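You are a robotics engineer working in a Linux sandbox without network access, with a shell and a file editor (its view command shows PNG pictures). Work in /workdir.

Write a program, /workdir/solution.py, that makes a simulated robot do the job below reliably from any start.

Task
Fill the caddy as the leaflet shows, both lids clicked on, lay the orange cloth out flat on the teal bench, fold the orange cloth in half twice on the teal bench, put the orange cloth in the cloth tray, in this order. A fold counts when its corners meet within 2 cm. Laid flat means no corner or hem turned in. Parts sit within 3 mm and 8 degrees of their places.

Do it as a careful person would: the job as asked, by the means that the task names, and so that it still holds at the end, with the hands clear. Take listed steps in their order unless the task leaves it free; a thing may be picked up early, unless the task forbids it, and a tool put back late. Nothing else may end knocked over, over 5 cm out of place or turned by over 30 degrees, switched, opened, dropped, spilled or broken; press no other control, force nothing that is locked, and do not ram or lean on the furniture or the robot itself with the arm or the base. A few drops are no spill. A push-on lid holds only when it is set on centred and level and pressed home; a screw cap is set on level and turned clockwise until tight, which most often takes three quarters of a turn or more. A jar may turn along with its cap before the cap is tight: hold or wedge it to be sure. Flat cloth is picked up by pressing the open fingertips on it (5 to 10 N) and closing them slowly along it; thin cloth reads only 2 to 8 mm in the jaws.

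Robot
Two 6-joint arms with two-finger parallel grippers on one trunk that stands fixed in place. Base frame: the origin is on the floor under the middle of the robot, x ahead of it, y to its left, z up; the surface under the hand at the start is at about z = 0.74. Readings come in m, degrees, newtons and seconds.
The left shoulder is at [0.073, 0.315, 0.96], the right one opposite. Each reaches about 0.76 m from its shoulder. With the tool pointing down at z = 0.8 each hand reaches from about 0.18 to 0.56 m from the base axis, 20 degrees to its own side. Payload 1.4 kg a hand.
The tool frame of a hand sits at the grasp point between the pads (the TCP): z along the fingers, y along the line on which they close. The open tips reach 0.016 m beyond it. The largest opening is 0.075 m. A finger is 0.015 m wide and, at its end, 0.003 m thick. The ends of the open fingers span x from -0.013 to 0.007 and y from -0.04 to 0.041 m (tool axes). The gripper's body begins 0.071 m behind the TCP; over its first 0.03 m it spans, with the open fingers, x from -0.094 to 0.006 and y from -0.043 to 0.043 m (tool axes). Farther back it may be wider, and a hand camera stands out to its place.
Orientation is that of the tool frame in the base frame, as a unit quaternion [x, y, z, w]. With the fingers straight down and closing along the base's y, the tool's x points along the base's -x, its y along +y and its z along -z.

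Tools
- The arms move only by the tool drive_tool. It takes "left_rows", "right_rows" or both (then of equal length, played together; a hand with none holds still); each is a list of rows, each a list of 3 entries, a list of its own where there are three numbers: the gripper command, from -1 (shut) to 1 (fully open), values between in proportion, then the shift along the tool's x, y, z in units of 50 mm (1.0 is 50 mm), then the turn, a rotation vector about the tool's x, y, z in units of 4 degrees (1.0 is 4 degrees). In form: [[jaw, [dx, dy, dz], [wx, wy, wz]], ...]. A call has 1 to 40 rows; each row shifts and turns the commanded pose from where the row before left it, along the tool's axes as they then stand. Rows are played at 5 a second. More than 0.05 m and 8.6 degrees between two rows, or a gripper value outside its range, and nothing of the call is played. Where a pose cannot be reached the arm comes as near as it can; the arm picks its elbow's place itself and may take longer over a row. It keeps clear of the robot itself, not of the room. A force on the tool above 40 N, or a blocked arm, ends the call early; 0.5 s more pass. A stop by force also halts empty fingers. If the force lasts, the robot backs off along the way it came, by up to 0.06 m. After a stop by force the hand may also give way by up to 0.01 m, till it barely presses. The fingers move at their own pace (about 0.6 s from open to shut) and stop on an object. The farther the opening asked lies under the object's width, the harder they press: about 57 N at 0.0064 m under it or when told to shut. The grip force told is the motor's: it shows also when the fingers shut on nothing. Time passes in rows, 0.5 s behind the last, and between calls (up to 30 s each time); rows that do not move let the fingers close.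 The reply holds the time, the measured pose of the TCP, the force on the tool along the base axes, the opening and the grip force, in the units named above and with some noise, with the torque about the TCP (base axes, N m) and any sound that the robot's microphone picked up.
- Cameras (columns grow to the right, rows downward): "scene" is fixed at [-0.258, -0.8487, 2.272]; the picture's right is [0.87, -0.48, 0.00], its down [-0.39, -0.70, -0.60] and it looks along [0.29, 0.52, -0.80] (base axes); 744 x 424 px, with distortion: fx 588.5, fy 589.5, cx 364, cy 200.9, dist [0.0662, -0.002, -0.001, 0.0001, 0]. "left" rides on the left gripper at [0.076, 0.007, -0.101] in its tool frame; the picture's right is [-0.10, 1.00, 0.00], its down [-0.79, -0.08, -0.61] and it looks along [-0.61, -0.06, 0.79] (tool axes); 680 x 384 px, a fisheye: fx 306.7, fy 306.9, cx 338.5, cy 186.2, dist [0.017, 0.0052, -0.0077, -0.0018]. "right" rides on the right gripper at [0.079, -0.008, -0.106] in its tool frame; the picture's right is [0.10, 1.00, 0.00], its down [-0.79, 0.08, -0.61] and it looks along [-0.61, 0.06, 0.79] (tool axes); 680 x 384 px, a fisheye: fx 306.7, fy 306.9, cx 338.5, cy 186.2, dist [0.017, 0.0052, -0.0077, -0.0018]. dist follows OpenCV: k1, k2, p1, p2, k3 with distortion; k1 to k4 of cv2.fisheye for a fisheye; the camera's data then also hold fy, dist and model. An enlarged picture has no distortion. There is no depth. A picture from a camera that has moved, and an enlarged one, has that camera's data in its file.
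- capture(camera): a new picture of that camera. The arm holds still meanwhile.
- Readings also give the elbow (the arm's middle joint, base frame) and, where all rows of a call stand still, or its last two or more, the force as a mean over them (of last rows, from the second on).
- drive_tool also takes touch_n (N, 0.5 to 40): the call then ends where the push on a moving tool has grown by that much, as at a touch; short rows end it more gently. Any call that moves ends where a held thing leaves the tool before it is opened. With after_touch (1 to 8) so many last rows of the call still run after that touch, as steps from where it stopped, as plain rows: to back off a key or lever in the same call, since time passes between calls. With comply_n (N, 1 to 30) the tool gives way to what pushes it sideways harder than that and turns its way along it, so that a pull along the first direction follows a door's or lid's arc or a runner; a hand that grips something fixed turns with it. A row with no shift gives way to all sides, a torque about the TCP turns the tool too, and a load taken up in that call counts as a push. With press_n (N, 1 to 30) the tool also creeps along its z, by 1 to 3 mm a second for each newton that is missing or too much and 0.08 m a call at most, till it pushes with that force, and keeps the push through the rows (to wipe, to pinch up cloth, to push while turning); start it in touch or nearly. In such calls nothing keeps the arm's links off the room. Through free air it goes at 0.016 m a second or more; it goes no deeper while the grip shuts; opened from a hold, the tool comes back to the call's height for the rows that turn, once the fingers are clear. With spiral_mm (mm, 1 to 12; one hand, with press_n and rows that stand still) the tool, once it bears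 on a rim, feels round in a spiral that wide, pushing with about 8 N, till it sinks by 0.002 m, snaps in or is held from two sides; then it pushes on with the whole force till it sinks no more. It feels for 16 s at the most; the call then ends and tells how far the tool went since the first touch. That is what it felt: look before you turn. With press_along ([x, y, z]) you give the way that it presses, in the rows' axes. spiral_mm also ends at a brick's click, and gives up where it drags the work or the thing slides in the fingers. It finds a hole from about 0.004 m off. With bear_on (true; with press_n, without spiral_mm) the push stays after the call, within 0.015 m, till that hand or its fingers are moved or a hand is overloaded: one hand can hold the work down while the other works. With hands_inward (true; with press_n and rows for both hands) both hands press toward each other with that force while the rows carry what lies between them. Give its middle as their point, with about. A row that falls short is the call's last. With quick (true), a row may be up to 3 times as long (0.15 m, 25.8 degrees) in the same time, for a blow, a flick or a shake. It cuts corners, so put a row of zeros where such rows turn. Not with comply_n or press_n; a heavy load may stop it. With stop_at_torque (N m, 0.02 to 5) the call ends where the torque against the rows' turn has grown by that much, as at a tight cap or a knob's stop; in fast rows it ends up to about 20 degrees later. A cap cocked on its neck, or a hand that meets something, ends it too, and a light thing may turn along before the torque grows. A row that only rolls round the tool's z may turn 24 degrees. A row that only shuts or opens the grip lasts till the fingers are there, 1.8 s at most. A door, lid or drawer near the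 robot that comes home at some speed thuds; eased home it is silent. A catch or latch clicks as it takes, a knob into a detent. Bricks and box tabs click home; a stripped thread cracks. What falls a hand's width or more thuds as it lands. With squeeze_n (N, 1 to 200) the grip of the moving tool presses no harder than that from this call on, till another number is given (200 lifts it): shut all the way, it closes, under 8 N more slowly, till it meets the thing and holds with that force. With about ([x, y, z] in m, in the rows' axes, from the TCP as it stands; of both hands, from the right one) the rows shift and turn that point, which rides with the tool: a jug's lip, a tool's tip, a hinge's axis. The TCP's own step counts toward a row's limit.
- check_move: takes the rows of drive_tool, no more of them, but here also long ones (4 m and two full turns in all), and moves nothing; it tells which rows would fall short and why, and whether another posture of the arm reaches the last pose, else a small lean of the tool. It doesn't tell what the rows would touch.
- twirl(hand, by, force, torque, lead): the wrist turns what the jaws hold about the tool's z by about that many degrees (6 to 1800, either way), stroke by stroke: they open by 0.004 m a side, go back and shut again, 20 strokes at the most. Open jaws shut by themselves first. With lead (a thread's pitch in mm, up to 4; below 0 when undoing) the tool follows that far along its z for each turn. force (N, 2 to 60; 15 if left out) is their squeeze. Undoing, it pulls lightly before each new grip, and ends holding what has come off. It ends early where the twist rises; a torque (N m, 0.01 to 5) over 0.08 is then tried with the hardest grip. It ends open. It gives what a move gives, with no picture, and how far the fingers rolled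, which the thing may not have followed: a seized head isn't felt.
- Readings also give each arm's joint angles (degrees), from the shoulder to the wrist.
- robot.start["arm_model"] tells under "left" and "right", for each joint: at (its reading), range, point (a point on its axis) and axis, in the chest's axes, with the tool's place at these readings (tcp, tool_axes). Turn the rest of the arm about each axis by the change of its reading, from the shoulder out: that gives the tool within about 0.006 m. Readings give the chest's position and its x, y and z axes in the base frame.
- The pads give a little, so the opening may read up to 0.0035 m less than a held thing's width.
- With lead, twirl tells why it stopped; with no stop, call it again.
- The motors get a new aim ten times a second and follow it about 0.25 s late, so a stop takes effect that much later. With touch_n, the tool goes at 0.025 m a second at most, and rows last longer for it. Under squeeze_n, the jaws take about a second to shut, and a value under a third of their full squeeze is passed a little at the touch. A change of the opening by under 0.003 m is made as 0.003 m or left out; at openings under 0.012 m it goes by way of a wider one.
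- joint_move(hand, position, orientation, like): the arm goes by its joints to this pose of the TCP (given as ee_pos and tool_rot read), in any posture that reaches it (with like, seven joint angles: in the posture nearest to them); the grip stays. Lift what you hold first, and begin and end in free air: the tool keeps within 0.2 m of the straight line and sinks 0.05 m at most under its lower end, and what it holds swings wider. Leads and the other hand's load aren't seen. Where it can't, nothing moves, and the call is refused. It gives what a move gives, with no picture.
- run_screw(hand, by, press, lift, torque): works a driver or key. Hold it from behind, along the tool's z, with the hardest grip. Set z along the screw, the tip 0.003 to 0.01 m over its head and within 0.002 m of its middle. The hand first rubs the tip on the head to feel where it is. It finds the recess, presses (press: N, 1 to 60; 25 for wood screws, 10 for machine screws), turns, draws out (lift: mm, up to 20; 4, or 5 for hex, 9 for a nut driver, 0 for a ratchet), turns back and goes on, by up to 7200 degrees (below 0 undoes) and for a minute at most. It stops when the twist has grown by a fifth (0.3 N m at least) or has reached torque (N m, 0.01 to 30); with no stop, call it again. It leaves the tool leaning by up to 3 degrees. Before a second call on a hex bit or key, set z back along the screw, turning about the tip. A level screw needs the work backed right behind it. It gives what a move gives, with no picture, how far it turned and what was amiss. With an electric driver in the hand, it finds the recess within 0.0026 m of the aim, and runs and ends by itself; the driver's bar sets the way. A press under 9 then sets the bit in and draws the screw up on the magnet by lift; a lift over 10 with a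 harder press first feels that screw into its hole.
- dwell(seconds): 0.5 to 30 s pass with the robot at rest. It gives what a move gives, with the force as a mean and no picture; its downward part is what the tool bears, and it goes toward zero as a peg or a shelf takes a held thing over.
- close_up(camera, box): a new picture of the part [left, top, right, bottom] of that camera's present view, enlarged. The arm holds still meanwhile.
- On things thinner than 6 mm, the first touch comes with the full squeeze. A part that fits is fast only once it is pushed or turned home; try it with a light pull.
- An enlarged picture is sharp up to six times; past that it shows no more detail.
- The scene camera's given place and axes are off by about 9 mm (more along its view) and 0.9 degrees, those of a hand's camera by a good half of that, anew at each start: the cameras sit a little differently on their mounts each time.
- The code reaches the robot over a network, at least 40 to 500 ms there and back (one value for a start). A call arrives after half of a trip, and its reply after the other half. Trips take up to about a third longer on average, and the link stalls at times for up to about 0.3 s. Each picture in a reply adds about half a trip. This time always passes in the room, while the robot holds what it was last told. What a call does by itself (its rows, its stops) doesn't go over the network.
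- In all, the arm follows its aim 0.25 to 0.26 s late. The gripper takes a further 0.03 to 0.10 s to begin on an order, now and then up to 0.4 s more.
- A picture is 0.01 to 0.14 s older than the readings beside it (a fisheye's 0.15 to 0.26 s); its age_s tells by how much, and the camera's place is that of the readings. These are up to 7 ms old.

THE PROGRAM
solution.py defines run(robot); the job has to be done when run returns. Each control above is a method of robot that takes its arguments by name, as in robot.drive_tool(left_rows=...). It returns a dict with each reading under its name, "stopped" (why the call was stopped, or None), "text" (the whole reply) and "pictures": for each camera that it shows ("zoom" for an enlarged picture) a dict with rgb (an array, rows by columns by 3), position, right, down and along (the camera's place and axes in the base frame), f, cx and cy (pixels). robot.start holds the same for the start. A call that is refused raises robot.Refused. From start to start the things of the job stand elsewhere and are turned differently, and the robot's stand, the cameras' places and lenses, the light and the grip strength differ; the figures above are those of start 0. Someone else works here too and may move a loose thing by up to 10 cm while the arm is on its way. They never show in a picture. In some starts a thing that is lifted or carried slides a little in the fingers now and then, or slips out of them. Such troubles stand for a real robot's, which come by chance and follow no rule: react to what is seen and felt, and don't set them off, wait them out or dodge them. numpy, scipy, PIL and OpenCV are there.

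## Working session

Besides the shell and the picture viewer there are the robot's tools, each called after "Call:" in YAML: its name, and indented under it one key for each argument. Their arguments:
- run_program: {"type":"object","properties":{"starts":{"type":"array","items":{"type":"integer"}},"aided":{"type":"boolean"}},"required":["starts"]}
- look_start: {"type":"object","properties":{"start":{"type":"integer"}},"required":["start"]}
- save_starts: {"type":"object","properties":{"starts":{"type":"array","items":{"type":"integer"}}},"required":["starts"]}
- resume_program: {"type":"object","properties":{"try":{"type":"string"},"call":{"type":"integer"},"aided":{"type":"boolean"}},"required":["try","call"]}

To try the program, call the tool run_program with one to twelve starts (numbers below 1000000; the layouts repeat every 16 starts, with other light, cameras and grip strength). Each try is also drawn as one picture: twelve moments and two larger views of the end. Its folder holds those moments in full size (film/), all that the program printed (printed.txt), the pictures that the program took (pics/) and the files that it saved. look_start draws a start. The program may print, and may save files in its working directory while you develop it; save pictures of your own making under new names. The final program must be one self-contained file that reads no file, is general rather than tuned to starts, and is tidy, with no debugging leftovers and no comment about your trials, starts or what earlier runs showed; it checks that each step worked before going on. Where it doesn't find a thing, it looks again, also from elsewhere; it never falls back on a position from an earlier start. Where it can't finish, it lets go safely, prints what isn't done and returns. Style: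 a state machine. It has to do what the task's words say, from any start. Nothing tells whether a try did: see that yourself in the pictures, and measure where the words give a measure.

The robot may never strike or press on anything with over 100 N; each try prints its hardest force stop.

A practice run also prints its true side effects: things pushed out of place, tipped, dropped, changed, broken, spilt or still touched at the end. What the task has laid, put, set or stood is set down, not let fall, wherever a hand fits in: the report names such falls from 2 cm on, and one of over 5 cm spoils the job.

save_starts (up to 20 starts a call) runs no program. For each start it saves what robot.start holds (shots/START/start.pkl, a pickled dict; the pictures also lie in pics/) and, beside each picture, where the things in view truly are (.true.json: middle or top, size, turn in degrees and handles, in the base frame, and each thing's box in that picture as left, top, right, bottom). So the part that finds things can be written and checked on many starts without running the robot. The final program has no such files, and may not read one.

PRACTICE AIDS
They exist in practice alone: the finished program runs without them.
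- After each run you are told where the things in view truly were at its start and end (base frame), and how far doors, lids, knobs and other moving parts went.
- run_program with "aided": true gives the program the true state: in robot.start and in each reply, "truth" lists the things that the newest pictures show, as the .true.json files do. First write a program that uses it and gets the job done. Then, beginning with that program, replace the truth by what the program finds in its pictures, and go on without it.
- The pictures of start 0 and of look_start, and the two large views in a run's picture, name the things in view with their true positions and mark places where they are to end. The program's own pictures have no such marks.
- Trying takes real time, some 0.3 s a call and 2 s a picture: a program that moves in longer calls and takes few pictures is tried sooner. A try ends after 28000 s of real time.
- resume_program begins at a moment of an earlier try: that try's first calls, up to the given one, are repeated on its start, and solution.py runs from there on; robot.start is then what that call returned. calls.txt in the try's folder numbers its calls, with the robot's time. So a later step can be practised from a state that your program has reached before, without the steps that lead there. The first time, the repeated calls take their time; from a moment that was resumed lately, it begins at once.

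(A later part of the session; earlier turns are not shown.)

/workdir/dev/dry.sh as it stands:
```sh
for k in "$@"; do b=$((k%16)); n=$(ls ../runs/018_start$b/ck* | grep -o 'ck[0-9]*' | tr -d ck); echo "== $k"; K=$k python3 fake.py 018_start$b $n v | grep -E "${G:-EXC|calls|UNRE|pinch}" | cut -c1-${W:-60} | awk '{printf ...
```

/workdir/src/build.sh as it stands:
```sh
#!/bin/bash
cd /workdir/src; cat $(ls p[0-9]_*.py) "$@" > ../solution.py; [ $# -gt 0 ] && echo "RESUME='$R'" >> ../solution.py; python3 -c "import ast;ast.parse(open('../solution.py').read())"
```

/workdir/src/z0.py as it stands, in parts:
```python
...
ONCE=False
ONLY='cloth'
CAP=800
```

```bash
cd /workdir/src; cat p6_caddy.py
```

```text
# ------------------------------------------------------------ filling the caddy

PAD = np.array([-0.001, 0.0, 0.009])
YAWS = np.arange(-180.0, 180, 5)
OVERVIEWS = (((0.29, 0.16, -15), (0.29, 0.5, 15), (0.47, 0.54, 10), (0.48, 0.12, -10)),
             ((0.4, 0.0, -60), (0.32, 0.3, -70), (0.32, 0.36, 70), (0.45, 0.62, 50), (0.55, 0.15, 10)))
FIRMLY_HELD = vec(0.0005, 0.0005, 0.0005, 0.004, 0.006)
LOOSELY_HELD = vec(0.005, 0.0007, 0.008, 0.01, 0.1)
IN_HOLE = vec(0.0006, 0.0006, 0.0005, 0.006, 0.006)
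WIDE = (16, 12, 8, 5, 3, 2, 1.5, 1.5)
Berth = namedtuple("Berth", "pose entry")


def holding(hold, place, yaw):
    """The tool's poses that have a held part at a place, turned by these angles about its axis."""
    rot = place.R @ pointing(yaw) @ pointing().T @ hold.R.T
    return Pose(place.p - rot @ hold.p, rot)


class Caddy:
    """Puts the parts in their places with the left hand."""

    def __init__(self, hands):
        self.hands, self.arm, self.parts = hands, hands.left, Parts(hands)
        self.seated, self.hold, self.yaw, self.spot = [], None, 0.0, None

    def seat(self, name):
        """Where a part belongs, and how far above that it first meets its hole or neck."""
        kind = PARTS[name]
        if kind.on == "caddy":
            place = to_world(self.hands.survey.pose_of("caddy"), vec(HOLES[name][:2], kind.seat))
            return Berth(upright(place), FIXTURES["caddy"].height - kind.seat)
        return Berth(joint(self.parts.poses[kind.on], upright(UP * kind.seat)), PARTS[kind.on].height - kind.seat)

    def look(self, held=None):
        """A picture that is posed by the caddy, if that shows."""
        picture = self.parts.look(self.arm, {held: joint(self.arm.pose, self.hold)} if held else {})
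        for name in self.seated:
            self.parts.note(name, self.seat(name).pose)
        return picture

    def _go_and_face(self, target, yaw, distance):
        """Take the camera to a view of a point. False if that is out of reach."""
        goals = (self.hands.viewing(self.arm, target, pointing(yaw, lean), distance) for lean in range(0, 50, 5))
        goal = next(filter(self.arm.comfortable, goals), None)
        if goal is not None:
            self.hands.travel({self.arm: goal}, 0.9, jaws=OPEN, rest=1)
        return goal is not None

    def survey(self):
        """Find the loose parts, from more sides if one of them does not show."""
        pictures, loose = [], sorted(PARTS.keys() - self.seated, key=lambda name: (-PARTS[name].height, name))
        for views in OVERVIEWS:
            for x, y, yaw in views:
                if self._go_and_face(vec(x, y, BENCH_Z), yaw, 0.35):
                    pictures.append(self.look())
            self.parts.chart(pictures)
            for name in loose:
                self.parts.note(name, None)
            for name in loose:
                self.parts.note(name, self.parts.detect(pictures, name))
            if self.parts.poses.keys() == PARTS.keys():
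                break

    def _best_yaw(self, name, hold, place, lift, back, wish, latitude):
        """The cost and the yaw of the best way to hold a part at a place, coming from that much higher and farther back."""
        arm, poses = self.arm, holding(hold, place, YAWS)
        stops = [shifted(poses, (UP * lift - poses.R[..., 2] * back) * part) for part in (0, 0.5, 1)]
        good = np.flatnonzero(arm.comfortable(stops[0]) & arm.comfortable(stops[2]) & (np.abs(poses.R[:, 2, 1]) < 0.05))
        if not len(good):
            return np.inf, 0
        seated = stands(place) and place.p[2] > BENCH_Z + 0.002
        opening, touched = 2 * PARTS[name].radius + 0.012, (name, PARTS[name].on) if seated else (name,)
        clear = np.min([self.hands.clearance(arm, picked(stop, good), opening, touched) for stop in stops], 0)
        room = np.degrees(arm.chain.room(arm.solve(picked(stops[2], good))))
        eyes, middle = carried(picked(poses, good), arm.mount.p[None]), place.p + UP * 0.008
        sight = middle + (eyes - middle) * np.linspace(0.1, 0.7, 13)[:, None]
        view = self.hands.gaps(sight, (*touched, "caddy", "cloth")).min(1)
        costs = ((np.maximum(0.012 - clear, 0) / 0.004) ** 2 + (np.maximum(20 - room, 0) / 10) ** 2 + 100 * (clear < 0)
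                 + (np.degrees(wrapped(np.radians(YAWS[good] - wish))) / latitude) ** 2 + 200 * np.clip(0.012 - view, 0, 0.03))
        return costs.min(), YAWS[good][costs.argmin()]

    def _berth_yaw(self, name, hold, berth):
        return self._best_yaw(name, hold, berth.pose, berth.entry + 0.025, 0, -25, 25 if berth.entry else 200)

    def _stopovers(self, name):
        """Handy places on the bench with room around them: to stand a part up, or else to lay it crosswise first."""
        points = on_bench(Plan((0.3, 0.18), (0.46, 0.5), 0.02).xy.reshape(-1, 2))
        room = np.minimum(*(self.hands.gaps(points + UP * z, [name]) for z in (0.001, -0.1)))
        points = points[np.argsort(0.2 * norm(points[:, :2] - [0.36, 0.3]) - np.minimum(room, 0.08))[:30:6]]
        poses = [upright(point) for point in points]
        if name in self.parts.poses and not stands(self.parts.poses[name]):
            poses += [PARTS[name].lying(point, self.hands.bearing(self.arm, point) + way) for point in points for way in (60, -60)]
        return [Berth(pose, 0.0) for pose in poses]

    def _plan(self, name):
        """A hold that suits both ends of a part's way. Where there is none for its seat, it goes to a stopover first."""
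        kind, place = PARTS[name], self.parts.poses[name]
        back, bearing = max(kind.height - kind.hold + 0.02, 0.04), self.hands.bearing(self.arm, place.p)
        for spot in [None] * int(stands(place)) + self._stopovers(name):
            plans = []
            for lean in range(-120, 121, 5) if spot else range(0, 33, 4):
                axes = pointing(0, lean).T
                hold = Pose(PAD - axes[:, 2] * (kind.hold + abs(lean) * 5e-5), axes)
                cost, yaw = self._best_yaw(name, hold, place, 0, back, bearing, 70 if stands(place) else 1000)
                if cost < 100:
                    cost += self._berth_yaw(name, hold, spot or self.seat(name))[0] + ((lean - 12) / 14) ** 2 * stands(place)
                plans.append((cost, hold, yaw))
            cost, hold, yaw = min(plans, key=lambda plan: plan[0])
            if cost < 100:
                self.spot = spot
                return hold, yaw, upright(-UP * back)
        raise Trouble(f"there is no way to take the {name}")

    def _opening(self, name, poses):
        """The widest opening that leaves room to the neighbours."""
        for spare in (0.034, 0.026, 0.02, 0.014, 0.009):
            opening = min(2 * PARTS[name].radius + spare, OPEN)
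            if self.hands.clearance(self.arm, stacked(poses), opening, (name, PARTS[name].on, "caddy")).min() > 0.005:
                break
        return opening

    def _sight(self, name):
        """Where the loose part is now, in the arm's own reckoning."""
        pose, share = self.parts.fit([self.hands.look(self.arm)], name, self.parts.poses[name], reaches=WIDE)
        self.parts.note(name, PARTS[name].at_rest(pose) if share > 0.35 else None)
        if name not in self.parts.poses:
            raise Trouble(f"the {name} is not where it was")
        return Pose(pose.p, self.parts.poses[name].R)

    def take(self, name):
        hands, arm, kind = self.hands, self.arm, PARTS[name]
        hold, yaw, way_out = self._plan(name)
        goal = holding(hold, self.parts.poses[name], yaw)
        hands.travel({arm: joint(goal, way_out)}, 0.88, jaws=self._opening(name, [goal, joint(goal, way_out)]), rest=1)
        goal = holding(hold, self._sight(name), yaw)
        hands.straight({arm: joint(goal, way_out)}, rest=1)
        hands.straight({arm: goal}, 0.01, rest=1)
        goal = holding(hold, self._sight(name), yaw)
        hands.settle({arm: goal}, 0.001, 3, PAD)
        hands.grip([arm], 2 * kind.radius + 0.006, 2)
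        hands.grip([arm], 0.0, squeeze_n=kind.squeeze)
        self.hold = relative(arm.pose, joint(goal, hold))
        self.hold = Pose(self.hold.p * [1, 0, 1], turn(turn_of(self.hold.R @ hold.R.T) * [0, 1, 0]) @ hold.R)
        self._check_hold(name)
        self.parts.note(name, None)
        hands.straight({arm: hands.raised(arm, arm.pose, arm.pose.p[2] + 0.04)}, 0.008, rest=1)
        self._check_hold(name)
        self._see_hold(hands.look(arm), name)

    def holds(self, name):
        return self.arm.laden and 0.55 < self.arm.width / (2 * PARTS[name].radius) < 1.15

    def _check_hold(self, name):
        if not self.holds(name):
            raise Trouble(f"the {name} is not in the fingers")

    def carry(self, name):
        """Bring the held part over its place, no higher than the things on the way ask for."""
        hands, arm, berth = self.hands, self.arm, self.spot or self.seat(name)
        self.yaw = self._berth_yaw(name, self.hold, berth)[1]
        aside = hands.survey.pose_of("caddy").R[:, 1] * (-0.008 if PARTS[name].on == "caddy" else 0)
        goal = holding(self.hold, shifted(berth.pose, UP * (berth.entry + 0.025) + aside), self.yaw)
        points = to_world(self.hold, PARTS[name].rings.points[::3])
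        for height in max(arm.pose.p[2], goal.p[2]) + np.arange(0, 0.13, 0.015):
            ends = [hands.raised(arm, pose, height) for pose in (arm.pose, goal)]
            way = stacked([arm.true_pose(q, arm.errors) for q in np.linspace(*map(arm.solve, ends), 25)])
            swept = carried(way, points)
            if min(hands.clearance(arm, way, arm.width).min(), hands.gaps(swept).min(), swept[..., 2].min() - BENCH_Z) > 0.02:
                break
        for move, pose, step in zip((hands.straight, hands.swing, hands.straight), ends + [goal], (0.015, 0.025, 0.012)):
            if norm(pose.p - arm.pose.p) > 0.004:
                move({arm: pose}, step, rest=1)
                self._check_hold(name)

    def _see_hold(self, picture, name):
        """Refine how the part sits in the fingers, and follow it if it has slid."""
        pose, width = joint(picture.tool, self.hold), self.arm.width
        best, share = self.parts.fit([picture], name, pose, FIRMLY_HELD, reaches=WIDE[4:], width=width)
        if share < 0.7:
            slides = np.arange(0, min(PARTS[name].height - PARTS[name].hold, 0.036), 0.006)
            slid, better = max((self.parts.fit([picture], name, shifted(pose, -UP * slide), LOOSELY_HELD, reaches=WIDE, width=width)
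                                for slide in slides), key=lambda fit: fit[1])
            if better > max(share + 0.25, 0.6):
                best = slid
        self.hold = relative(picture.tool, best)

    def _aim(self, name):
        """Where the held part's seat is, in the arm's own reckoning."""
        host, expected = PARTS[name].on, self.seat(name).pose
        picture = self.look(name)
        if norm(self.seat(name).pose.p - expected.p) > 0.012:
            raise Trouble("the caddy has been moved")
        self._see_hold(picture, name)
        if host in PARTS:
            self.parts.note(host, self.parts.fit([picture], host, self.seat(host).pose, IN_HOLE,
                                                 {name: joint(picture.tool, self.hold)})[0])
        return upright(joint(self.arm.pose, relative(picture.tool, self.seat(name).pose)).p)

    def _height(self, place):
        return to_world(self.arm.pose, self.hold.p)[2] - place.p[2]

    def _hover(self, place, height, tries):
        goal = holding(self.hold, shifted(place, UP * height), self.yaw)
        self.hands.edge_in(self.arm, goal, -0.018 * UP, self.hold.p, tries)

    def _lower(self, place, height):
        """Lower the held part to a height over a place; gives by how much it stays above that."""
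        self.hands.go_on(self.arm, UP * (height - self._height(place)), 0.003)
        return self._height(place) - height

    def _press(self, force):
        """Press the held part down, then ease off."""
        hands, arm, lead = self.hands, self.arm, self.arm.lag
        hands.push({arm: -UP * force}, self.hold.p, 3 + int(force / 5))
        pressing, easy = arm.q + arm.lag, arm.q + lead
        hands.play({arm: [(arm.chain.forward(q), arm.jaw) for q in np.linspace(pressing, easy, 5)[1:]]})

    def insert(self, name, attempt):
        """Lower the held part into its hole, or click it onto its neck. If that fails, lift it clear and give False."""
        hands, arm, entry, snaps = self.hands, self.arm, self.seat(name).entry, self.hands.snaps
        for height, tries in ((0.007, 1), (0.003, 5)):
            seat = shifted(self._aim(name), towards(137 * attempt) * 0.0012 * (attempt > 1))
            self._hover(seat, entry + height, tries)
        self._check_hold(name)
        if PARTS[name].on in PARTS:
            self._lower(seat, 0.0)
            for force in (18, 26):
                if hands.snaps == snaps and norm((to_world(arm.pose, self.hold.p) - seat.p)[:2]) < 0.004:
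                    self._press(force)
            done = hands.snaps > snaps
        else:
            done = self._lower(seat, entry - 0.009) < 0.005 and self._lower(seat, -0.001) < 0.015
            if done:
                self._press(5)
                done = self._height(seat) < 0.004
        if not done:
            hands.straight({arm: holding(self.hold, shifted(seat, UP * (entry + 0.018)), self.yaw)}, 0.005, rest=1)
        return done

    def divert(self, name):
        """Send the held part to a stopover instead of its seat."""
        self.spot = min(self._stopovers(name), key=lambda berth: self._berth_yaw(name, self.hold, berth)[0])

    def set_down(self, name):
        """Put the held part down at the stopover that it has been carried to."""
        self._see_hold(self.hands.look(self.arm), name)
        self._hover(self.spot.pose, 0.006, 1)
        self._lower(self.spot.pose, -0.002)
        self._press(2)
        self.let_go(name, PARTS[name].at_rest(joint(self.arm.pose, self.hold)))

    def let_go(self, name, pose):
        hands, arm = self.hands, self.arm
        clear = hands.raised(arm, arm.pose, arm.pose.p[2] + PARTS[name].height - PARTS[name].hold + 0.025)
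        hands.grip([arm], self._opening(name, [arm.pose, clear]), squeeze_n=200)
        self.parts.note(name, pose)
        hands.straight({arm: clear}, 0.008, rest=1)

    def withdraw(self, name):
        """Lift the hand clear; unless it holds the part properly, it first lets go."""
        hands, arm = self.hands, self.arm
        if not self.holds(name):
            hands.grip([arm], min(arm.width + 0.008, OPEN), squeeze_n=200)
        self.parts.note(name, None)
        hands.straight({arm: hands.raised(arm, arm.pose, 0.9)}, 0.01)

    def sits(self, name):
        """Whether a part shows in its place, from where the hand is or else from one of two other sides."""
        for yaw in (None, -40, 20):
            if yaw is not None:
                self._go_and_face(self.seat(name).pose.p, yaw, 0.26)
            if self.parts.fit([self.look()], name, self.seat(name).pose, IN_HOLE * 2, reaches=WIDE[3:])[1] > 0.4:
                return True
        return False
```

```bash
cd /workdir/dev; S='[(.09,.11,10),(.152,.152),(.152,.152),(.076,.076),(.076,.076)]' XY=.54,0 G="TROU|EXC|calls|done|drop|pinch|shut|see" W=150 bash dry.sh 0 | tr '|' '\n' | head -20; cd ../src; sed -i "s/^ONLY='cloth'/ONLY='all'/" z0.py; R= ./build.sh dbg.py x0.py z0.py; tail -5 ../solution.py
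```

```text
== 0
Not done: lay the cloth out flat; fold the cloth twice; put the cloth in the tray. 
 calls 404 t 858 
   drop 50 l -62/-0/-0 w2.0 [293, 37, 765] r 16/0/0 w2.0 [293, -226, 765] 
   drop 105 l 15/40/0 w2.0 [612, 37, 765] r -21/24/0 w2.0 [612, -226, 765] 
   drop 130 l -45/-0/0 w2.0 [293, 37, 765] r 9/0/0 w2.0 [293, -226, 765] 
 TROUBLE inspect_cloth 139 IndexError('pop from empty list') [('find_cloth', 2104), ('_s', 2286)]  
 TROUBLE inspect_cloth 151 IndexError('pop from empty list') [('find_cloth', 2104), ('_s', 2286)]  
 TROUBLE inspect_cloth 163 IndexError('pop from empty list') [('find_cloth', 2104), ('_s', 2286)]  
 TROUBLE inspect_cloth 173 IndexError('pop from empty list') [('find_cloth', 2104), ('_s', 2286)]  
 TROUBLE inspect_cloth 185 IndexError('pop from empty list') [('find_cloth', 2104), ('_s', 2286)]  
 TROUBLE inspect_cloth 197 IndexError('pop from empty list') [('find_cloth', 2104), ('_s', 2286)]  
 TROUBLE inspect_cloth 209 IndexError('pop from empty list') [('find_cloth', 2104), ('_s', 2286)]  
 TROUBLE inspect_cloth 219 IndexError('pop from empty list') [('find_cloth', 2104), ('_s', 2286)]  
 TROUBLE inspect_cloth 231 IndexError('pop from empty list') [('find_cloth', 2104), ('_s', 2286)]  
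 TROUBLE inspect_cloth 243 IndexError('pop from empty list') [('find_cloth', 2104), ('_s', 2286)]  
 TROUBLE inspect_cloth 255 IndexError('pop from empty list') [('find_cloth', 2104), ('_s', 2286)]  
 TROUBLE inspect_cloth 265 IndexError('pop from empty list') [('find_cloth', 2104), ('_s', 2286)]  
 TROUBLE inspect_cloth 277 IndexError('pop from empty list') [('find_cloth', 2104), ('_s', 2286)]  
 TROUBLE inspect_cloth 289 IndexError('pop from empty list') [('find_cloth', 2104), ('_s', 2286)]  
def tweak(job): pass
ONCE=False
ONLY='all'
CAP=800
RESUME=''
```

```bash
cd /workdir/src; sed -i "s/^ONLY='all'/ONLY='cloth'/" z0.py; R= ./build.sh dbg.py x0.py z0.py; cd ../dev; S='[(.09,.11,10),(.152,.152),(.152,.152),(.152,.152),(.076,.076),(.076,.076)]' XY=.54,0 G="TROU|EXC|calls|done|drop|pinch|shut|see" W=150 bash dry.sh 0 | tr '|' '\n' | head -12; cd ../src; sed -i "s/^ONLY='cloth'/ONLY='all'/" z0.py; R= ./build.sh dbg.py x0.py z0.py; tail -3 ../solution.py
```

```text
== 0
The job is done. 
 calls 107 t 227 
   drop 50 l -62/-0/-0 w2.0 [293, 37, 765] r 16/0/0 w2.0 [293, -226, 765] 
   drop 96 l -90/-0/-0 w2.0 [354, 50, 752] 
      seen 104 [137, 152] 
      seen 106 [165, 123] 
      seen 108 [150, 149] 
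   drop 109 r 82/0/-35 w2.0 [355, 53, 764] 
   shut w2.0 -0/-0/16 
   drop 129 r -0/0/10 w2.0 [435, -462, 756] 
 
ONLY='all'
CAP=800
RESUME=''
```

Call:
run_program:
  starts: [64,65,66,67,68,69,70,71,72,73,74,75]
  aided: true

```text
start 64: the program ran to its end; ended at 2069 s after 803 calls; force stops 0; side effects: none; picture: runs/104_start64/film.png
truly, at the start (base frame, m): blue pump dispenser middle [0.301, 0.291, 0.777], turned 115.0 degrees; white swab tube middle [0.367, 0.352, 0.779], turned 116.0 degrees; yellow cleaner dropper middle [0.385, 0.423, 0.785], turned -160.0 degrees; red dust blower middle [0.371, 0.285, 0.79], turned 88.0 degrees; steel dispenser lid middle [0.235, 0.328, 0.747], turned -95.0 degrees; green tube lid middle [0.36, 0.19, 0.747], turned -172.0 degrees; orange cloth middle [0.378, -0.047, 0.756], its own corners [[0.403, -0.012, 0.741], [0.451, -0.062, 0.741], [0.28, -0.117, 0.741], [0.263, 0.033, 0.743]], 31% lying open; teal bench top [0.49, 0.1, 0.74], turned -90.0 degrees; cloth tray top [0.385, -0.3, 0.744], turned -90.0 degrees; cleaning caddy middle [0.485, 0.36, 0.753], turned -90.0 degrees; leaflet middle [0.657, 0.419, 0.873], turned -84.0 degrees; cloth tray middle [0.385, -0.3, 0.752], turned -90.0 degrees
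truly, at the end (base frame, m): blue pump dispenser middle [0.489, 0.424, 0.782], turned 94.0 degrees; white swab tube middle [0.489, 0.377, 0.784], turned -4.0 degrees; yellow cleaner dropper middle [0.489, 0.337, 0.79], turned 130.0 degrees; red dust blower middle [0.489, 0.292, 0.795], turned 38.0 degrees; steel dispenser lid middle [0.489, 0.424, 0.821], turned 164.0 degrees; green tube lid middle [0.489, 0.377, 0.825], turned 169.0 degrees; orange cloth middle [0.378, -0.297, 0.748], its own corners [[0.439, -0.21, 0.752], [0.437, -0.229, 0.75], [0.448, -0.217, 0.745], [0.445, -0.21, 0.745]], 27% lying open; teal bench top [0.49, 0.1, 0.74], turned -90.0 degrees; cloth tray top [0.385, -0.3, 0.744], turned -90.0 degrees; cloth tray middle [0.385, -0.3, 0.752], turned -90.0 degrees; cleaning caddy middle [0.485, 0.36, 0.753], turned -90.0 degrees; leaflet middle [0.657, 0.419, 0.873], turned -84.0 degrees
fold_once: a corner of the cloth is turned in
The cloth's corners do not meet.
fold_once: a corner of the cloth is turned in
fold_once: a corner of the cloth is turned in
The job is done.

start 65: the program ran to its end; ended at 1530 s after 807 calls; force stops 0; side effects: none; picture: runs/104_start65/film.png
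truly, at the start (base frame, m): blue pump dispenser middle [0.416, 0.452, 0.777], turned 177.0 degrees; white swab tube middle [0.296, 0.358, 0.779], turned -49.0 degrees; yellow cleaner dropper middle [0.304, 0.156, 0.785], turned 48.0 degrees; red dust blower middle [0.551, 0.014, 0.79], turned 11.0 degrees; steel dispenser lid middle [0.439, 0.17, 0.747], turned -7.0 degrees; green tube lid middle [0.417, 0.09, 0.747], turned 67.0 degrees; orange cloth middle [0.488, -0.067, 0.758], its own corners [[0.516, -0.044, 0.741], [0.54, -0.117, 0.741], [0.363, -0.075, 0.741], [0.423, 0.065, 0.742]], 31% lying open; teal bench top [0.54, 0.0, 0.74], turned -90.0 degrees; cloth tray top [0.435, -0.4, 0.744], turned -90.0 degrees; cleaning caddy middle [0.535, 0.26, 0.753], turned -90.0 degrees; cloth tray middle [0.435, -0.4, 0.752], turned -90.0 degrees
truly, at the end (base frame, m): blue pump dispenser middle [0.538, 0.324, 0.782], turned 127.0 degrees; white swab tube middle [0.539, 0.276, 0.784], turned -118.0 degrees; yellow cleaner dropper middle [0.54, 0.236, 0.79], turned 28.0 degrees; red dust blower middle [0.539, 0.191, 0.795], turned -39.0 degrees; steel dispenser lid middle [0.538, 0.324, 0.821], turned -12.0 degrees; green tube lid middle [0.539, 0.276, 0.825], turned 77.0 degrees; orange cloth middle [0.477, -0.101, 0.741], its own corners [[0.637, 0.053, 0.741], [0.631, -0.259, 0.741], [0.319, -0.255, 0.752], [0.321, 0.057, 0.743]], 98% lying open; teal bench top [0.54, 0.0, 0.74], turned -90.0 degrees; cloth tray top [0.435, -0.4, 0.744], turned -90.0 degrees; cloth tray middle [0.435, -0.4, 0.752], turned -90.0 degrees; cleaning caddy middle [0.535, 0.26, 0.753], turned -90.0 degrees
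fold_once: the cloth has bunched at the fingers
fold_once: the cloth has bunched at the fingers
fold_once: the cloth has bunched at the fingers
fold_once: the cloth has bunched at the fingers
fold_once: the cloth has bunched at the fingers
fold_once: the cloth has bunched at the fingers
fold_once: the cloth has bunched at the fingers
fold_once: the cloth has bunched at the fingers

start 66: the program ran to its end; ended at 1365 s after 557 calls; force stops 0; side effects: none; picture: runs/104_start66/film.png
truly, at the start (base frame, m): blue pump dispenser middle [0.413, 0.322, 0.777], turned -68.0 degrees; white swab tube middle [0.389, 0.248, 0.779], turned -22.0 degrees; yellow cleaner dropper middle [0.452, 0.469, 0.785], turned -152.0 degrees; red dust blower middle [0.48, 0.157, 0.79], turned -32.0 degrees; steel dispenser lid middle [0.352, 0.42, 0.747], turned -159.0 degrees; green tube lid middle [0.309, 0.345, 0.747], turned 142.0 degrees; orange cloth middle [0.433, -0.058, 0.758], its own corners [[0.456, -0.034, 0.741], [0.484, -0.102, 0.741], [0.317, -0.062, 0.741], [0.383, 0.083, 0.742]], 31% lying open; teal bench top [0.54, 0.05, 0.74], turned -90.0 degrees; cloth tray top [0.435, -0.35, 0.744], turned -90.0 degrees; cleaning caddy middle [0.535, 0.31, 0.753], turned -90.0 degrees; cloth tray middle [0.435, -0.35, 0.752], turned -90.0 degrees; leaflet middle [0.71, 0.327, 0.873], turned -91.0 degrees
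truly, at the end (base frame, m): blue pump dispenser middle [0.54, 0.374, 0.782], turned -98.0 degrees; white swab tube middle [0.539, 0.326, 0.784], turned -71.0 degrees; yellow cleaner dropper middle [0.54, 0.286, 0.79], turned 128.0 degrees; red dust blower middle [0.54, 0.242, 0.795], turned -62.0 degrees; steel dispenser lid middle [0.54, 0.374, 0.821], turned 156.0 degrees; green tube lid middle [0.539, 0.325, 0.825], turned 54.0 degrees; orange cloth middle [0.427, -0.347, 0.747], its own corners [[0.494, -0.267, 0.745], [0.492, -0.266, 0.745], [0.49, -0.257, 0.752], [0.492, -0.276, 0.753]], 27% lying open; teal bench top [0.54, 0.05, 0.74], turned -90.0 degrees; cloth tray top [0.435, -0.35, 0.744], turned -90.0 degrees; cloth tray middle [0.435, -0.35, 0.752], turned -90.0 degrees; cleaning caddy middle [0.535, 0.31, 0.753], turned -90.0 degrees
fold_once: the cloth has bunched at the fingers
fold_once: the cloth has bunched at the fingers
The job is done.

start 67: the program ran to its end; ended at 1763 s after 732 calls; force stops 0; side effects: none; picture: runs/104_start67/film.png
truly, at the start (base frame, m): blue pump dispenser middle [0.459, 0.192, 0.777], turned -39.0 degrees; white swab tube middle [0.457, 0.419, 0.779], turned -93.0 degrees; yellow cleaner dropper middle [0.38, 0.205, 0.785], turned 100.0 degrees; red dust blower middle [0.35, 0.496, 0.79], turned -162.0 degrees; steel dispenser lid middle [0.316, 0.15, 0.747], turned -175.0 degrees; green tube lid middle [0.361, 0.384, 0.747], turned -82.0 degrees; orange cloth middle [0.509, 0.019, 0.757], its own corners [[0.547, 0.072, 0.741], [0.597, 0.004, 0.74], [0.432, -0.038, 0.741], [0.386, 0.119, 0.743]], 33% lying open; teal bench top [0.54, 0.1, 0.74], turned -90.0 degrees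; cloth tray top [0.435, -0.3, 0.744], turned -90.0 degrees; cloth tray middle [0.435, -0.3, 0.752], turned -90.0 degrees; cleaning caddy middle [0.535, 0.36, 0.753], turned -90.0 degrees
truly, at the end (base frame, m): blue pump dispenser middle [0.539, 0.425, 0.782], turned -34.0 degrees; white swab tube middle [0.54, 0.376, 0.784], turned -156.0 degrees; yellow cleaner dropper middle [0.539, 0.336, 0.79], turned 67.0 degrees; red dust blower middle [0.539, 0.293, 0.795], turned 113.0 degrees; steel dispenser lid middle [0.539, 0.425, 0.821], turned -170.0 degrees; green tube lid middle [0.54, 0.376, 0.825], turned -138.0 degrees; orange cloth middle [0.432, -0.302, 0.747], its own corners [[0.496, -0.218, 0.749], [0.503, -0.228, 0.747], [0.505, -0.229, 0.752], [0.504, -0.221, 0.745]], 26% lying open; teal bench top [0.54, 0.1, 0.74], turned -90.0 degrees; cloth tray top [0.435, -0.3, 0.744], turned -90.0 degrees; cloth tray middle [0.435, -0.3, 0.752], turned -90.0 degrees; cleaning caddy middle [0.535, 0.36, 0.753], turned -90.0 degrees
spread_cloth: the cloth is not in the fingers
fold_once: the cloth has bunched at the fingers
The job is done.

start 68: the program ran to its end; ended at 1486 s after 612 calls; force stops 0; side effects: none; picture: runs/104_start68/film.png
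truly, at the start (base frame, m): blue pump dispenser middle [0.353, 0.221, 0.777], turned -99.0 degrees; white swab tube middle [0.337, 0.405, 0.779], turned -62.0 degrees; yellow cleaner dropper middle [0.336, 0.497, 0.785], turned -129.0 degrees; red dust blower middle [0.235, 0.38, 0.79], turned -4.0 degrees; steel dispenser lid middle [0.251, 0.295, 0.747], turned -146.0 degrees; green tube lid middle [0.488, 0.452, 0.747], turned 153.0 degrees; orange cloth middle [0.409, -0.073, 0.757], its own corners [[0.433, -0.067, 0.741], [0.447, -0.13, 0.74], [0.293, -0.056, 0.741], [0.367, 0.072, 0.742]], 31% lying open; teal bench top [0.49, 0.05, 0.74], turned -90.0 degrees; cloth tray top [0.385, -0.35, 0.744], turned -90.0 degrees; cleaning caddy middle [0.485, 0.31, 0.753], turned -90.0 degrees; cloth tray middle [0.385, -0.35, 0.752], turned -90.0 degrees
truly, at the end (base frame, m): blue pump dispenser middle [0.489, 0.375, 0.782], turned -107.0 degrees; white swab tube middle [0.489, 0.326, 0.784], turned -136.0 degrees; yellow cleaner dropper middle [0.488, 0.286, 0.79], turned 146.0 degrees; red dust blower middle [0.488, 0.242, 0.795], turned -119.0 degrees; steel dispenser lid middle [0.489, 0.375, 0.821], turned -109.0 degrees; green tube lid middle [0.489, 0.326, 0.825], turned 45.0 degrees; orange cloth middle [0.391, -0.349, 0.748], its own corners [[0.464, -0.273, 0.746], [0.448, -0.288, 0.746], [0.459, -0.272, 0.747], [0.466, -0.285, 0.76]], 26% lying open; teal bench top [0.49, 0.05, 0.74], turned -90.0 degrees; cloth tray top [0.386, -0.35, 0.744], turned -91.0 degrees; cloth tray middle [0.386, -0.35, 0.752], turned -91.0 degrees; cleaning caddy middle [0.485, 0.31, 0.753], turned -90.0 degrees; leaflet middle [0.649, 0.372, 0.873], turned -93.0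 degrees
spread_cloth: the cloth is not in the fingers
The job is done.

start 69: the program ran to its end; ended at 259 s after 146 calls; force stops 0; side effects: none; picture: runs/104_start69/film.png
truly, at the start (base frame, m): blue pump dispenser middle [0.544, 0.119, 0.777], turned 45.0 degrees; white swab tube middle [0.347, 0.195, 0.779], turned -102.0 degrees; yellow cleaner dropper middle [0.405, 0.437, 0.785], turned 56.0 degrees; red dust blower middle [0.414, 0.531, 0.79], turned 111.0 degrees; steel dispenser lid middle [0.29, 0.25, 0.747], turned 168.0 degrees; green tube lid middle [0.53, 0.195, 0.747], turned -175.0 degrees; orange cloth middle [0.479, -0.048, 0.754], its own corners [[0.51, -0.014, 0.741], [0.559, -0.058, 0.74], [0.375, -0.083, 0.741], [0.394, 0.066, 0.741]], 35% lying open; teal bench top [0.54, 0.1, 0.74], turned -90.0 degrees; cloth tray top [0.435, -0.3, 0.744], turned -90.0 degrees; cleaning caddy middle [0.535, 0.36, 0.753], turned -90.0 degrees; cloth tray middle [0.435, -0.3, 0.752], turned -90.0 degrees
truly, at the end (base frame, m): blue pump dispenser middle [0.538, 0.424, 0.782], turned 40.0 degrees; white swab tube middle [0.347, 0.195, 0.779], turned -102.0 degrees; yellow cleaner dropper middle [0.405, 0.437, 0.785], turned 56.0 degrees; red dust blower middle [0.414, 0.531, 0.79], turned 111.0 degrees; steel dispenser lid middle [0.538, 0.424, 0.821], turned -177.0 degrees; green tube lid middle [0.53, 0.195, 0.747], turned -175.0 degrees; orange cloth middle [0.479, -0.048, 0.754], its own corners [[0.51, -0.014, 0.741], [0.559, -0.058, 0.74], [0.375, -0.083, 0.741], [0.394, 0.066, 0.741]], 35% lying open; teal bench top [0.54, 0.1, 0.74], turned -90.0 degrees; cloth tray top [0.435, -0.3, 0.744],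 turned -90.0 degrees; cloth tray middle [0.435, -0.3, 0.752], turned -90.0 degrees; cleaning caddy middle [0.535, 0.36, 0.753], turned -90.0 degrees
take_part: there is no way to take the tube
take_part: there is no way to take the tube
take_part: there is no way to take the tube
take_part: there is no way to take the tube
take_part: there is no way to take the tube
take_part: there is no way to take the tube
Giving up: find_part has been tried too often.
Not done: fill the caddy; lay the cloth out flat; fold the cloth twice; put the cloth in the tray.

start 70: the program ran to its end; ended at 1353 s after 591 calls; force stops 0; side effects: none; picture: runs/104_start70/film.png
truly, at the start (base frame, m): blue pump dispenser middle [0.424, 0.428, 0.777], turned 177.0 degrees; white swab tube middle [0.333, 0.192, 0.779], turned -137.0 degrees; yellow cleaner dropper middle [0.475, 0.171, 0.785], turned -46.0 degrees; red dust blower middle [0.349, 0.48, 0.79], turned -21.0 degrees; steel dispenser lid middle [0.372, 0.347, 0.747], turned 35.0 degrees; green tube lid middle [0.326, 0.286, 0.747], turned -139.0 degrees; orange cloth middle [0.458, -0.004, 0.755], its own corners [[0.511, 0.023, 0.741], [0.515, -0.06, 0.741], [0.336, -0.013, 0.741], [0.41, 0.144, 0.742]], 33% lying open; teal bench top [0.54, 0.1, 0.74], turned -90.0 degrees; cloth tray top [0.435, -0.3, 0.744], turned -90.0 degrees; cloth tray middle [0.435, -0.3, 0.752], turned -90.0 degrees; cleaning caddy middle [0.535, 0.36, 0.753], turned -90.0 degrees
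truly, at the end (base frame, m): blue pump dispenser middle [0.54, 0.424, 0.782], turned 133.0 degrees; white swab tube middle [0.54, 0.376, 0.784], turned -177.0 degrees; yellow cleaner dropper middle [0.538, 0.336, 0.79], turned -81.0 degrees; red dust blower middle [0.539, 0.292, 0.795], turned -106.0 degrees; steel dispenser lid middle [0.54, 0.424, 0.821], turned 0.0 degrees; green tube lid middle [0.54, 0.376, 0.825], turned -174.0 degrees; orange cloth middle [0.436, -0.286, 0.748], its own corners [[0.505, -0.204, 0.745], [0.51, -0.232, 0.757], [0.501, -0.207, 0.757], [0.501, -0.203, 0.746]], 27% lying open; teal bench top [0.54, 0.1, 0.74], turned -90.0 degrees; cloth tray top [0.435, -0.3, 0.744], turned -90.0 degrees; cloth tray middle [0.435, -0.3, 0.752], turned -90.0 degrees; cleaning caddy middle [0.535, 0.36, 0.753], turned -90.0 degrees
The cloth's corners do not meet.
spread_cloth: a move was stopped: stopped in row 10 (left hand): the arm was blocked (hand on the other arm); the commanded pose is now the measured one
The job is done.

start 71: the program ran to its end; ended at 841 s after 398 calls; force stops 0; side effects: none; picture: runs/104_start71/film.png
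truly, at the start (base frame, m): blue pump dispenser middle [0.286, 0.225, 0.777], turned -29.0 degrees; white swab tube middle [0.463, 0.388, 0.779], turned 82.0 degrees; yellow cleaner dropper middle [0.316, 0.483, 0.785], turned -133.0 degrees; red dust blower middle [0.408, 0.314, 0.79], turned -13.0 degrees; steel dispenser lid middle [0.52, 0.656, 0.747], turned 60.0 degrees; green tube lid middle [0.48, 0.232, 0.747], turned 158.0 degrees; orange cloth middle [0.464, 0.045, 0.755], its own corners [[0.491, 0.09, 0.741], [0.543, 0.033, 0.741], [0.398, -0.021, 0.741], [0.34, 0.099, 0.741]], 34% lying open; teal bench top [0.54, 0.2, 0.74], turned -90.0 degrees; cloth tray top [0.435, -0.2, 0.744], turned -90.0 degrees; cloth tray middle [0.435, -0.2, 0.752], turned -90.0 degrees; cleaning caddy middle [0.535, 0.46, 0.753], turned -90.0 degrees
truly, at the end (base frame, m): blue pump dispenser middle [0.539, 0.524, 0.782], turned 11.0 degrees; white swab tube middle [0.54, 0.477, 0.784], turned 132.0 degrees; yellow cleaner dropper middle [0.54, 0.436, 0.79], turned -78.0 degrees; red dust blower middle [0.54, 0.392, 0.795], turned -68.0 degrees; steel dispenser lid middle [0.539, 0.524, 0.821], turned 4.0 degrees; green tube lid middle [0.54, 0.477, 0.825], turned 129.0 degrees; orange cloth middle [0.413, -0.192, 0.748], its own corners [[0.45, -0.088, 0.745], [0.449, -0.091, 0.746], [0.448, -0.097, 0.753], [0.477, -0.123, 0.75]], 27% lying open; teal bench top [0.54, 0.2, 0.74], turned -90.0 degrees; cloth tray top [0.435, -0.2, 0.744], turned -90.0 degrees; cleaning caddy middle [0.535, 0.46, 0.753], turned -90.0 degrees; cloth tray middle [0.435, -0.2, 0.752], turned -90.0 degrees
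inspect_packet: a move was stopped: out of reach
The job is done.

start 72: the program ran to its end; ended at 918 s after 418 calls; force stops 0; side effects: none; picture: runs/104_start72/film.png
truly, at the start (base frame, m): blue pump dispenser middle [0.388, 0.235, 0.777], turned -68.0 degrees; white swab tube middle [0.254, 0.307, 0.779], turned 134.0 degrees; yellow cleaner dropper middle [0.346, 0.366, 0.785], turned -122.0 degrees; red dust blower middle [0.467, 0.152, 0.79], turned 127.0 degrees; steel dispenser lid middle [0.299, 0.154, 0.747], turned 71.0 degrees; green tube lid middle [0.482, 0.479, 0.747], turned 112.0 degrees; orange cloth middle [0.379, -0.032, 0.758], its own corners [[0.409, -0.001, 0.741], [0.431, -0.084, 0.74], [0.26, -0.059, 0.741], [0.309, 0.101, 0.743]], 31% lying open; teal bench top [0.49, 0.05, 0.74], turned -90.0 degrees; cloth tray top [0.385, -0.35, 0.744], turned -90.0 degrees; cleaning caddy middle [0.485, 0.31, 0.753], turned -90.0 degrees; cloth tray middle [0.385, -0.35, 0.752], turned -90.0 degrees
truly, at the end (base frame, m): blue pump dispenser middle [0.489, 0.374, 0.782], turned -83.0 degrees; white swab tube middle [0.49, 0.326, 0.784], turned 79.0 degrees; yellow cleaner dropper middle [0.489, 0.286, 0.79], turned 173.0 degrees; red dust blower middle [0.489, 0.242, 0.795], turned 97.0 degrees; steel dispenser lid middle [0.489, 0.374, 0.821], turned 76.0 degrees; green tube lid middle [0.49, 0.326, 0.825], turned 36.0 degrees; orange cloth middle [0.387, -0.353, 0.747], its own corners [[0.459, -0.282, 0.762], [0.462, -0.278, 0.745], [0.461, -0.276, 0.745], [0.461, -0.287, 0.746]], 25% lying open; teal bench top [0.49, 0.05, 0.74], turned -90.0 degrees; cloth tray top [0.385, -0.35, 0.744], turned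 -90.0 degrees; cloth tray middle [0.385, -0.35, 0.752], turned -90.0 degrees; cleaning caddy middle [0.485, 0.31, 0.753], turned -90.0 degrees; leaflet middle [0.674, 0.42, 0.873], turned -92.0 degrees
The job is done.

start 73: the program ran to its end; ended at 2078 s after 813 calls; force stops 0; side effects: none; picture: runs/104_start73/film.png
truly, at the start (base frame, m): blue pump dispenser middle [0.419, 0.514, 0.777], turned 38.0 degrees; white swab tube middle [0.364, 0.417, 0.779], turned 110.0 degrees; yellow cleaner dropper middle [0.381, 0.652, 0.785], turned 176.0 degrees; red dust blower middle [0.457, 0.261, 0.79], turned 120.0 degrees; steel dispenser lid middle [0.513, 0.63, 0.747], turned -21.0 degrees; green tube lid middle [0.442, 0.333, 0.747], turned -107.0 degrees; orange cloth middle [0.478, 0.11, 0.759], its own corners [[0.499, 0.149, 0.741], [0.555, 0.091, 0.74], [0.4, 0.015, 0.741], [0.365, 0.199, 0.742]], 30% lying open; teal bench top [0.54, 0.2, 0.74], turned -90.0 degrees; cloth tray top [0.435, -0.2, 0.744], turned -90.0 degrees; cloth tray middle [0.435, -0.2, 0.752], turned -90.0 degrees; cleaning caddy middle [0.535, 0.46, 0.753], turned -90.0 degrees
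truly, at the end (base frame, m): blue pump dispenser middle [0.54, 0.525, 0.782], turned -12.0 degrees; white swab tube middle [0.54, 0.476, 0.784], turned 35.0 degrees; yellow cleaner dropper middle [0.54, 0.436, 0.79], turned 66.0 degrees; red dust blower middle [0.54, 0.392, 0.795], turned 77.0 degrees; steel dispenser lid middle [0.54, 0.525, 0.821], turned -106.0 degrees; green tube lid middle [0.54, 0.476, 0.825], turned -79.0 degrees; orange cloth middle [0.427, 0.117, 0.743], its own corners [[0.294, 0.276, 0.749], [0.566, 0.27, 0.741], [0.562, -0.042, 0.744], [0.289, -0.038, 0.741]], 89% lying open; teal bench top [0.54, 0.2, 0.74], turned -90.0 degrees; cloth tray top [0.435, -0.2, 0.744], turned -90.0 degrees; cloth tray middle [0.435, -0.2, 0.752], turned -90.0 degrees; cleaning caddy middle [0.535, 0.46, 0.753], turned -90.0 degrees
take_part: the steel lid is not where it was
inspect_packet: a move was stopped: out of reach
The cloth's corners do not meet.
fold_once: the cloth has bunched at the fingers
fold_once: the cloth has bunched at the fingers

start 74: the program ran to its end; ended at 1721 s after 802 calls; force stops 0; side effects: none; picture: runs/104_start74/film.png
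truly, at the start (base frame, m): blue pump dispenser middle [0.429, 0.368, 0.777], turned 2.0 degrees; white swab tube middle [0.282, 0.086, 0.779], turned -37.0 degrees; yellow cleaner dropper middle [0.544, 0.446, 0.785], turned -54.0 degrees; red dust blower middle [0.478, 0.061, 0.79], turned -172.0 degrees; steel dispenser lid middle [0.312, 0.393, 0.747], turned 20.0 degrees; green tube lid middle [0.397, 0.09, 0.747], turned -76.0 degrees; orange cloth middle [0.515, -0.117, 0.756], its own corners [[0.534, -0.076, 0.741], [0.592, -0.135, 0.74], [0.421, -0.195, 0.741], [0.396, -0.031, 0.742]], 30% lying open; teal bench top [0.54, 0.0, 0.74], turned -90.0 degrees; cloth tray top [0.435, -0.4, 0.744], turned -90.0 degrees; cleaning caddy middle [0.535, 0.26, 0.753], turned -90.0 degrees; cloth tray middle [0.435, -0.4, 0.752], turned -90.0 degrees; leaflet middle [0.727, 0.286, 0.873], turned -89.0 degrees
truly, at the end (base frame, m): blue pump dispenser middle [0.539, 0.325, 0.782], turned -33.0 degrees; white swab tube middle [0.54, 0.276, 0.784], turned -72.0 degrees; yellow cleaner dropper middle [0.538, 0.236, 0.79], turned -126.0 degrees; red dust blower middle [0.54, 0.193, 0.795], turned 144.0 degrees; steel dispenser lid middle [0.539, 0.325, 0.821], turned -25.0 degrees; green tube lid middle [0.54, 0.276, 0.825], turned -100.0 degrees; orange cloth middle [0.472, -0.091, 0.741], its own corners [[0.64, 0.056, 0.747], [0.62, -0.251, 0.741], [0.304, -0.239, 0.741], [0.327, 0.073, 0.742]], 100% lying open; teal bench top [0.54, 0.0, 0.74], turned -90.0 degrees; cloth tray top [0.435, -0.4, 0.744], turned -90.0 degrees; cloth tray middle [0.435, -0.4, 0.752], turned -90.0 degrees; cleaning caddy middle [0.535, 0.26, 0.753], turned -90.0 degrees
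spread_cloth: the cloth is not in the fingers
fold_once: a corner of the cloth is turned in
fold_once: a corner of the cloth is turned in
fold_once: a corner of the cloth is turned in
fold_once: a corner of the cloth is turned in
fold_once: a corner of the cloth is turned in
fold_once: a corner of the cloth is turned in
fold_once: a corner of the cloth is turned in
fold_once: a corner of the cloth is turned in

start 75: the program ran to its end; ended at 1625 s after 806 calls; force stops 0; side effects: none; picture: runs/104_start75/film.png
truly, at the start (base frame, m): blue pump dispenser middle [0.545, 0.06, 0.777], turned -75.0 degrees; white swab tube middle [0.31, 0.456, 0.779], turned 114.0 degrees; yellow cleaner dropper middle [0.439, 0.453, 0.785], turned -34.0 degrees; red dust blower middle [0.353, 0.261, 0.79], turned 157.0 degrees; steel dispenser lid middle [0.6, 0.155, 0.747], turned -128.0 degrees; green tube lid middle [0.42, 0.24, 0.747], turned -173.0 degrees; orange cloth middle [0.456, -0.045, 0.758], its own corners [[0.481, -0.027, 0.743], [0.493, -0.098, 0.741], [0.345, -0.031, 0.741], [0.421, 0.104, 0.742]], 32% lying open; teal bench top [0.54, 0.05, 0.74], turned -90.0 degrees; cloth tray top [0.435, -0.35, 0.744], turned -90.0 degrees; cloth tray middle [0.435, -0.35, 0.752], turned -90.0 degrees; cleaning caddy middle [0.535, 0.31, 0.753], turned -90.0 degrees
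truly, at the end (base frame, m): blue pump dispenser middle [0.539, 0.375, 0.782], turned -76.0 degrees; white swab tube middle [0.54, 0.326, 0.784], turned 30.0 degrees; yellow cleaner dropper middle [0.54, 0.286, 0.79], turned -109.0 degrees; red dust blower middle [0.54, 0.242, 0.795], turned 117.0 degrees; steel dispenser lid middle [0.539, 0.375, 0.821], turned -158.0 degrees; green tube lid middle [0.54, 0.326, 0.825], turned 123.0 degrees; orange cloth middle [0.438, -0.049, 0.741], its own corners [[0.589, -0.207, 0.749], [0.28, -0.202, 0.741], [0.288, 0.112, 0.744], [0.602, 0.105, 0.742]], 100% lying open; teal bench top [0.54, 0.05, 0.74], turned -90.0 degrees; cloth tray top [0.435, -0.35, 0.744], turned -90.0 degrees; cloth tray middle [0.435, -0.35, 0.752], turned -90.0 degrees; cleaning caddy middle [0.535, 0.31, 0.753], turned -90.0 degrees
fold_once: the cloth has bunched at the fingers
fold_once: the cloth has bunched at the fingers
fold_once: the cloth has bunched at the fingers
fold_once: the cloth has bunched at the fingers
fold_once: the cloth has bunched at the fingers
fold_once: the cloth has bunched at the fingers
```

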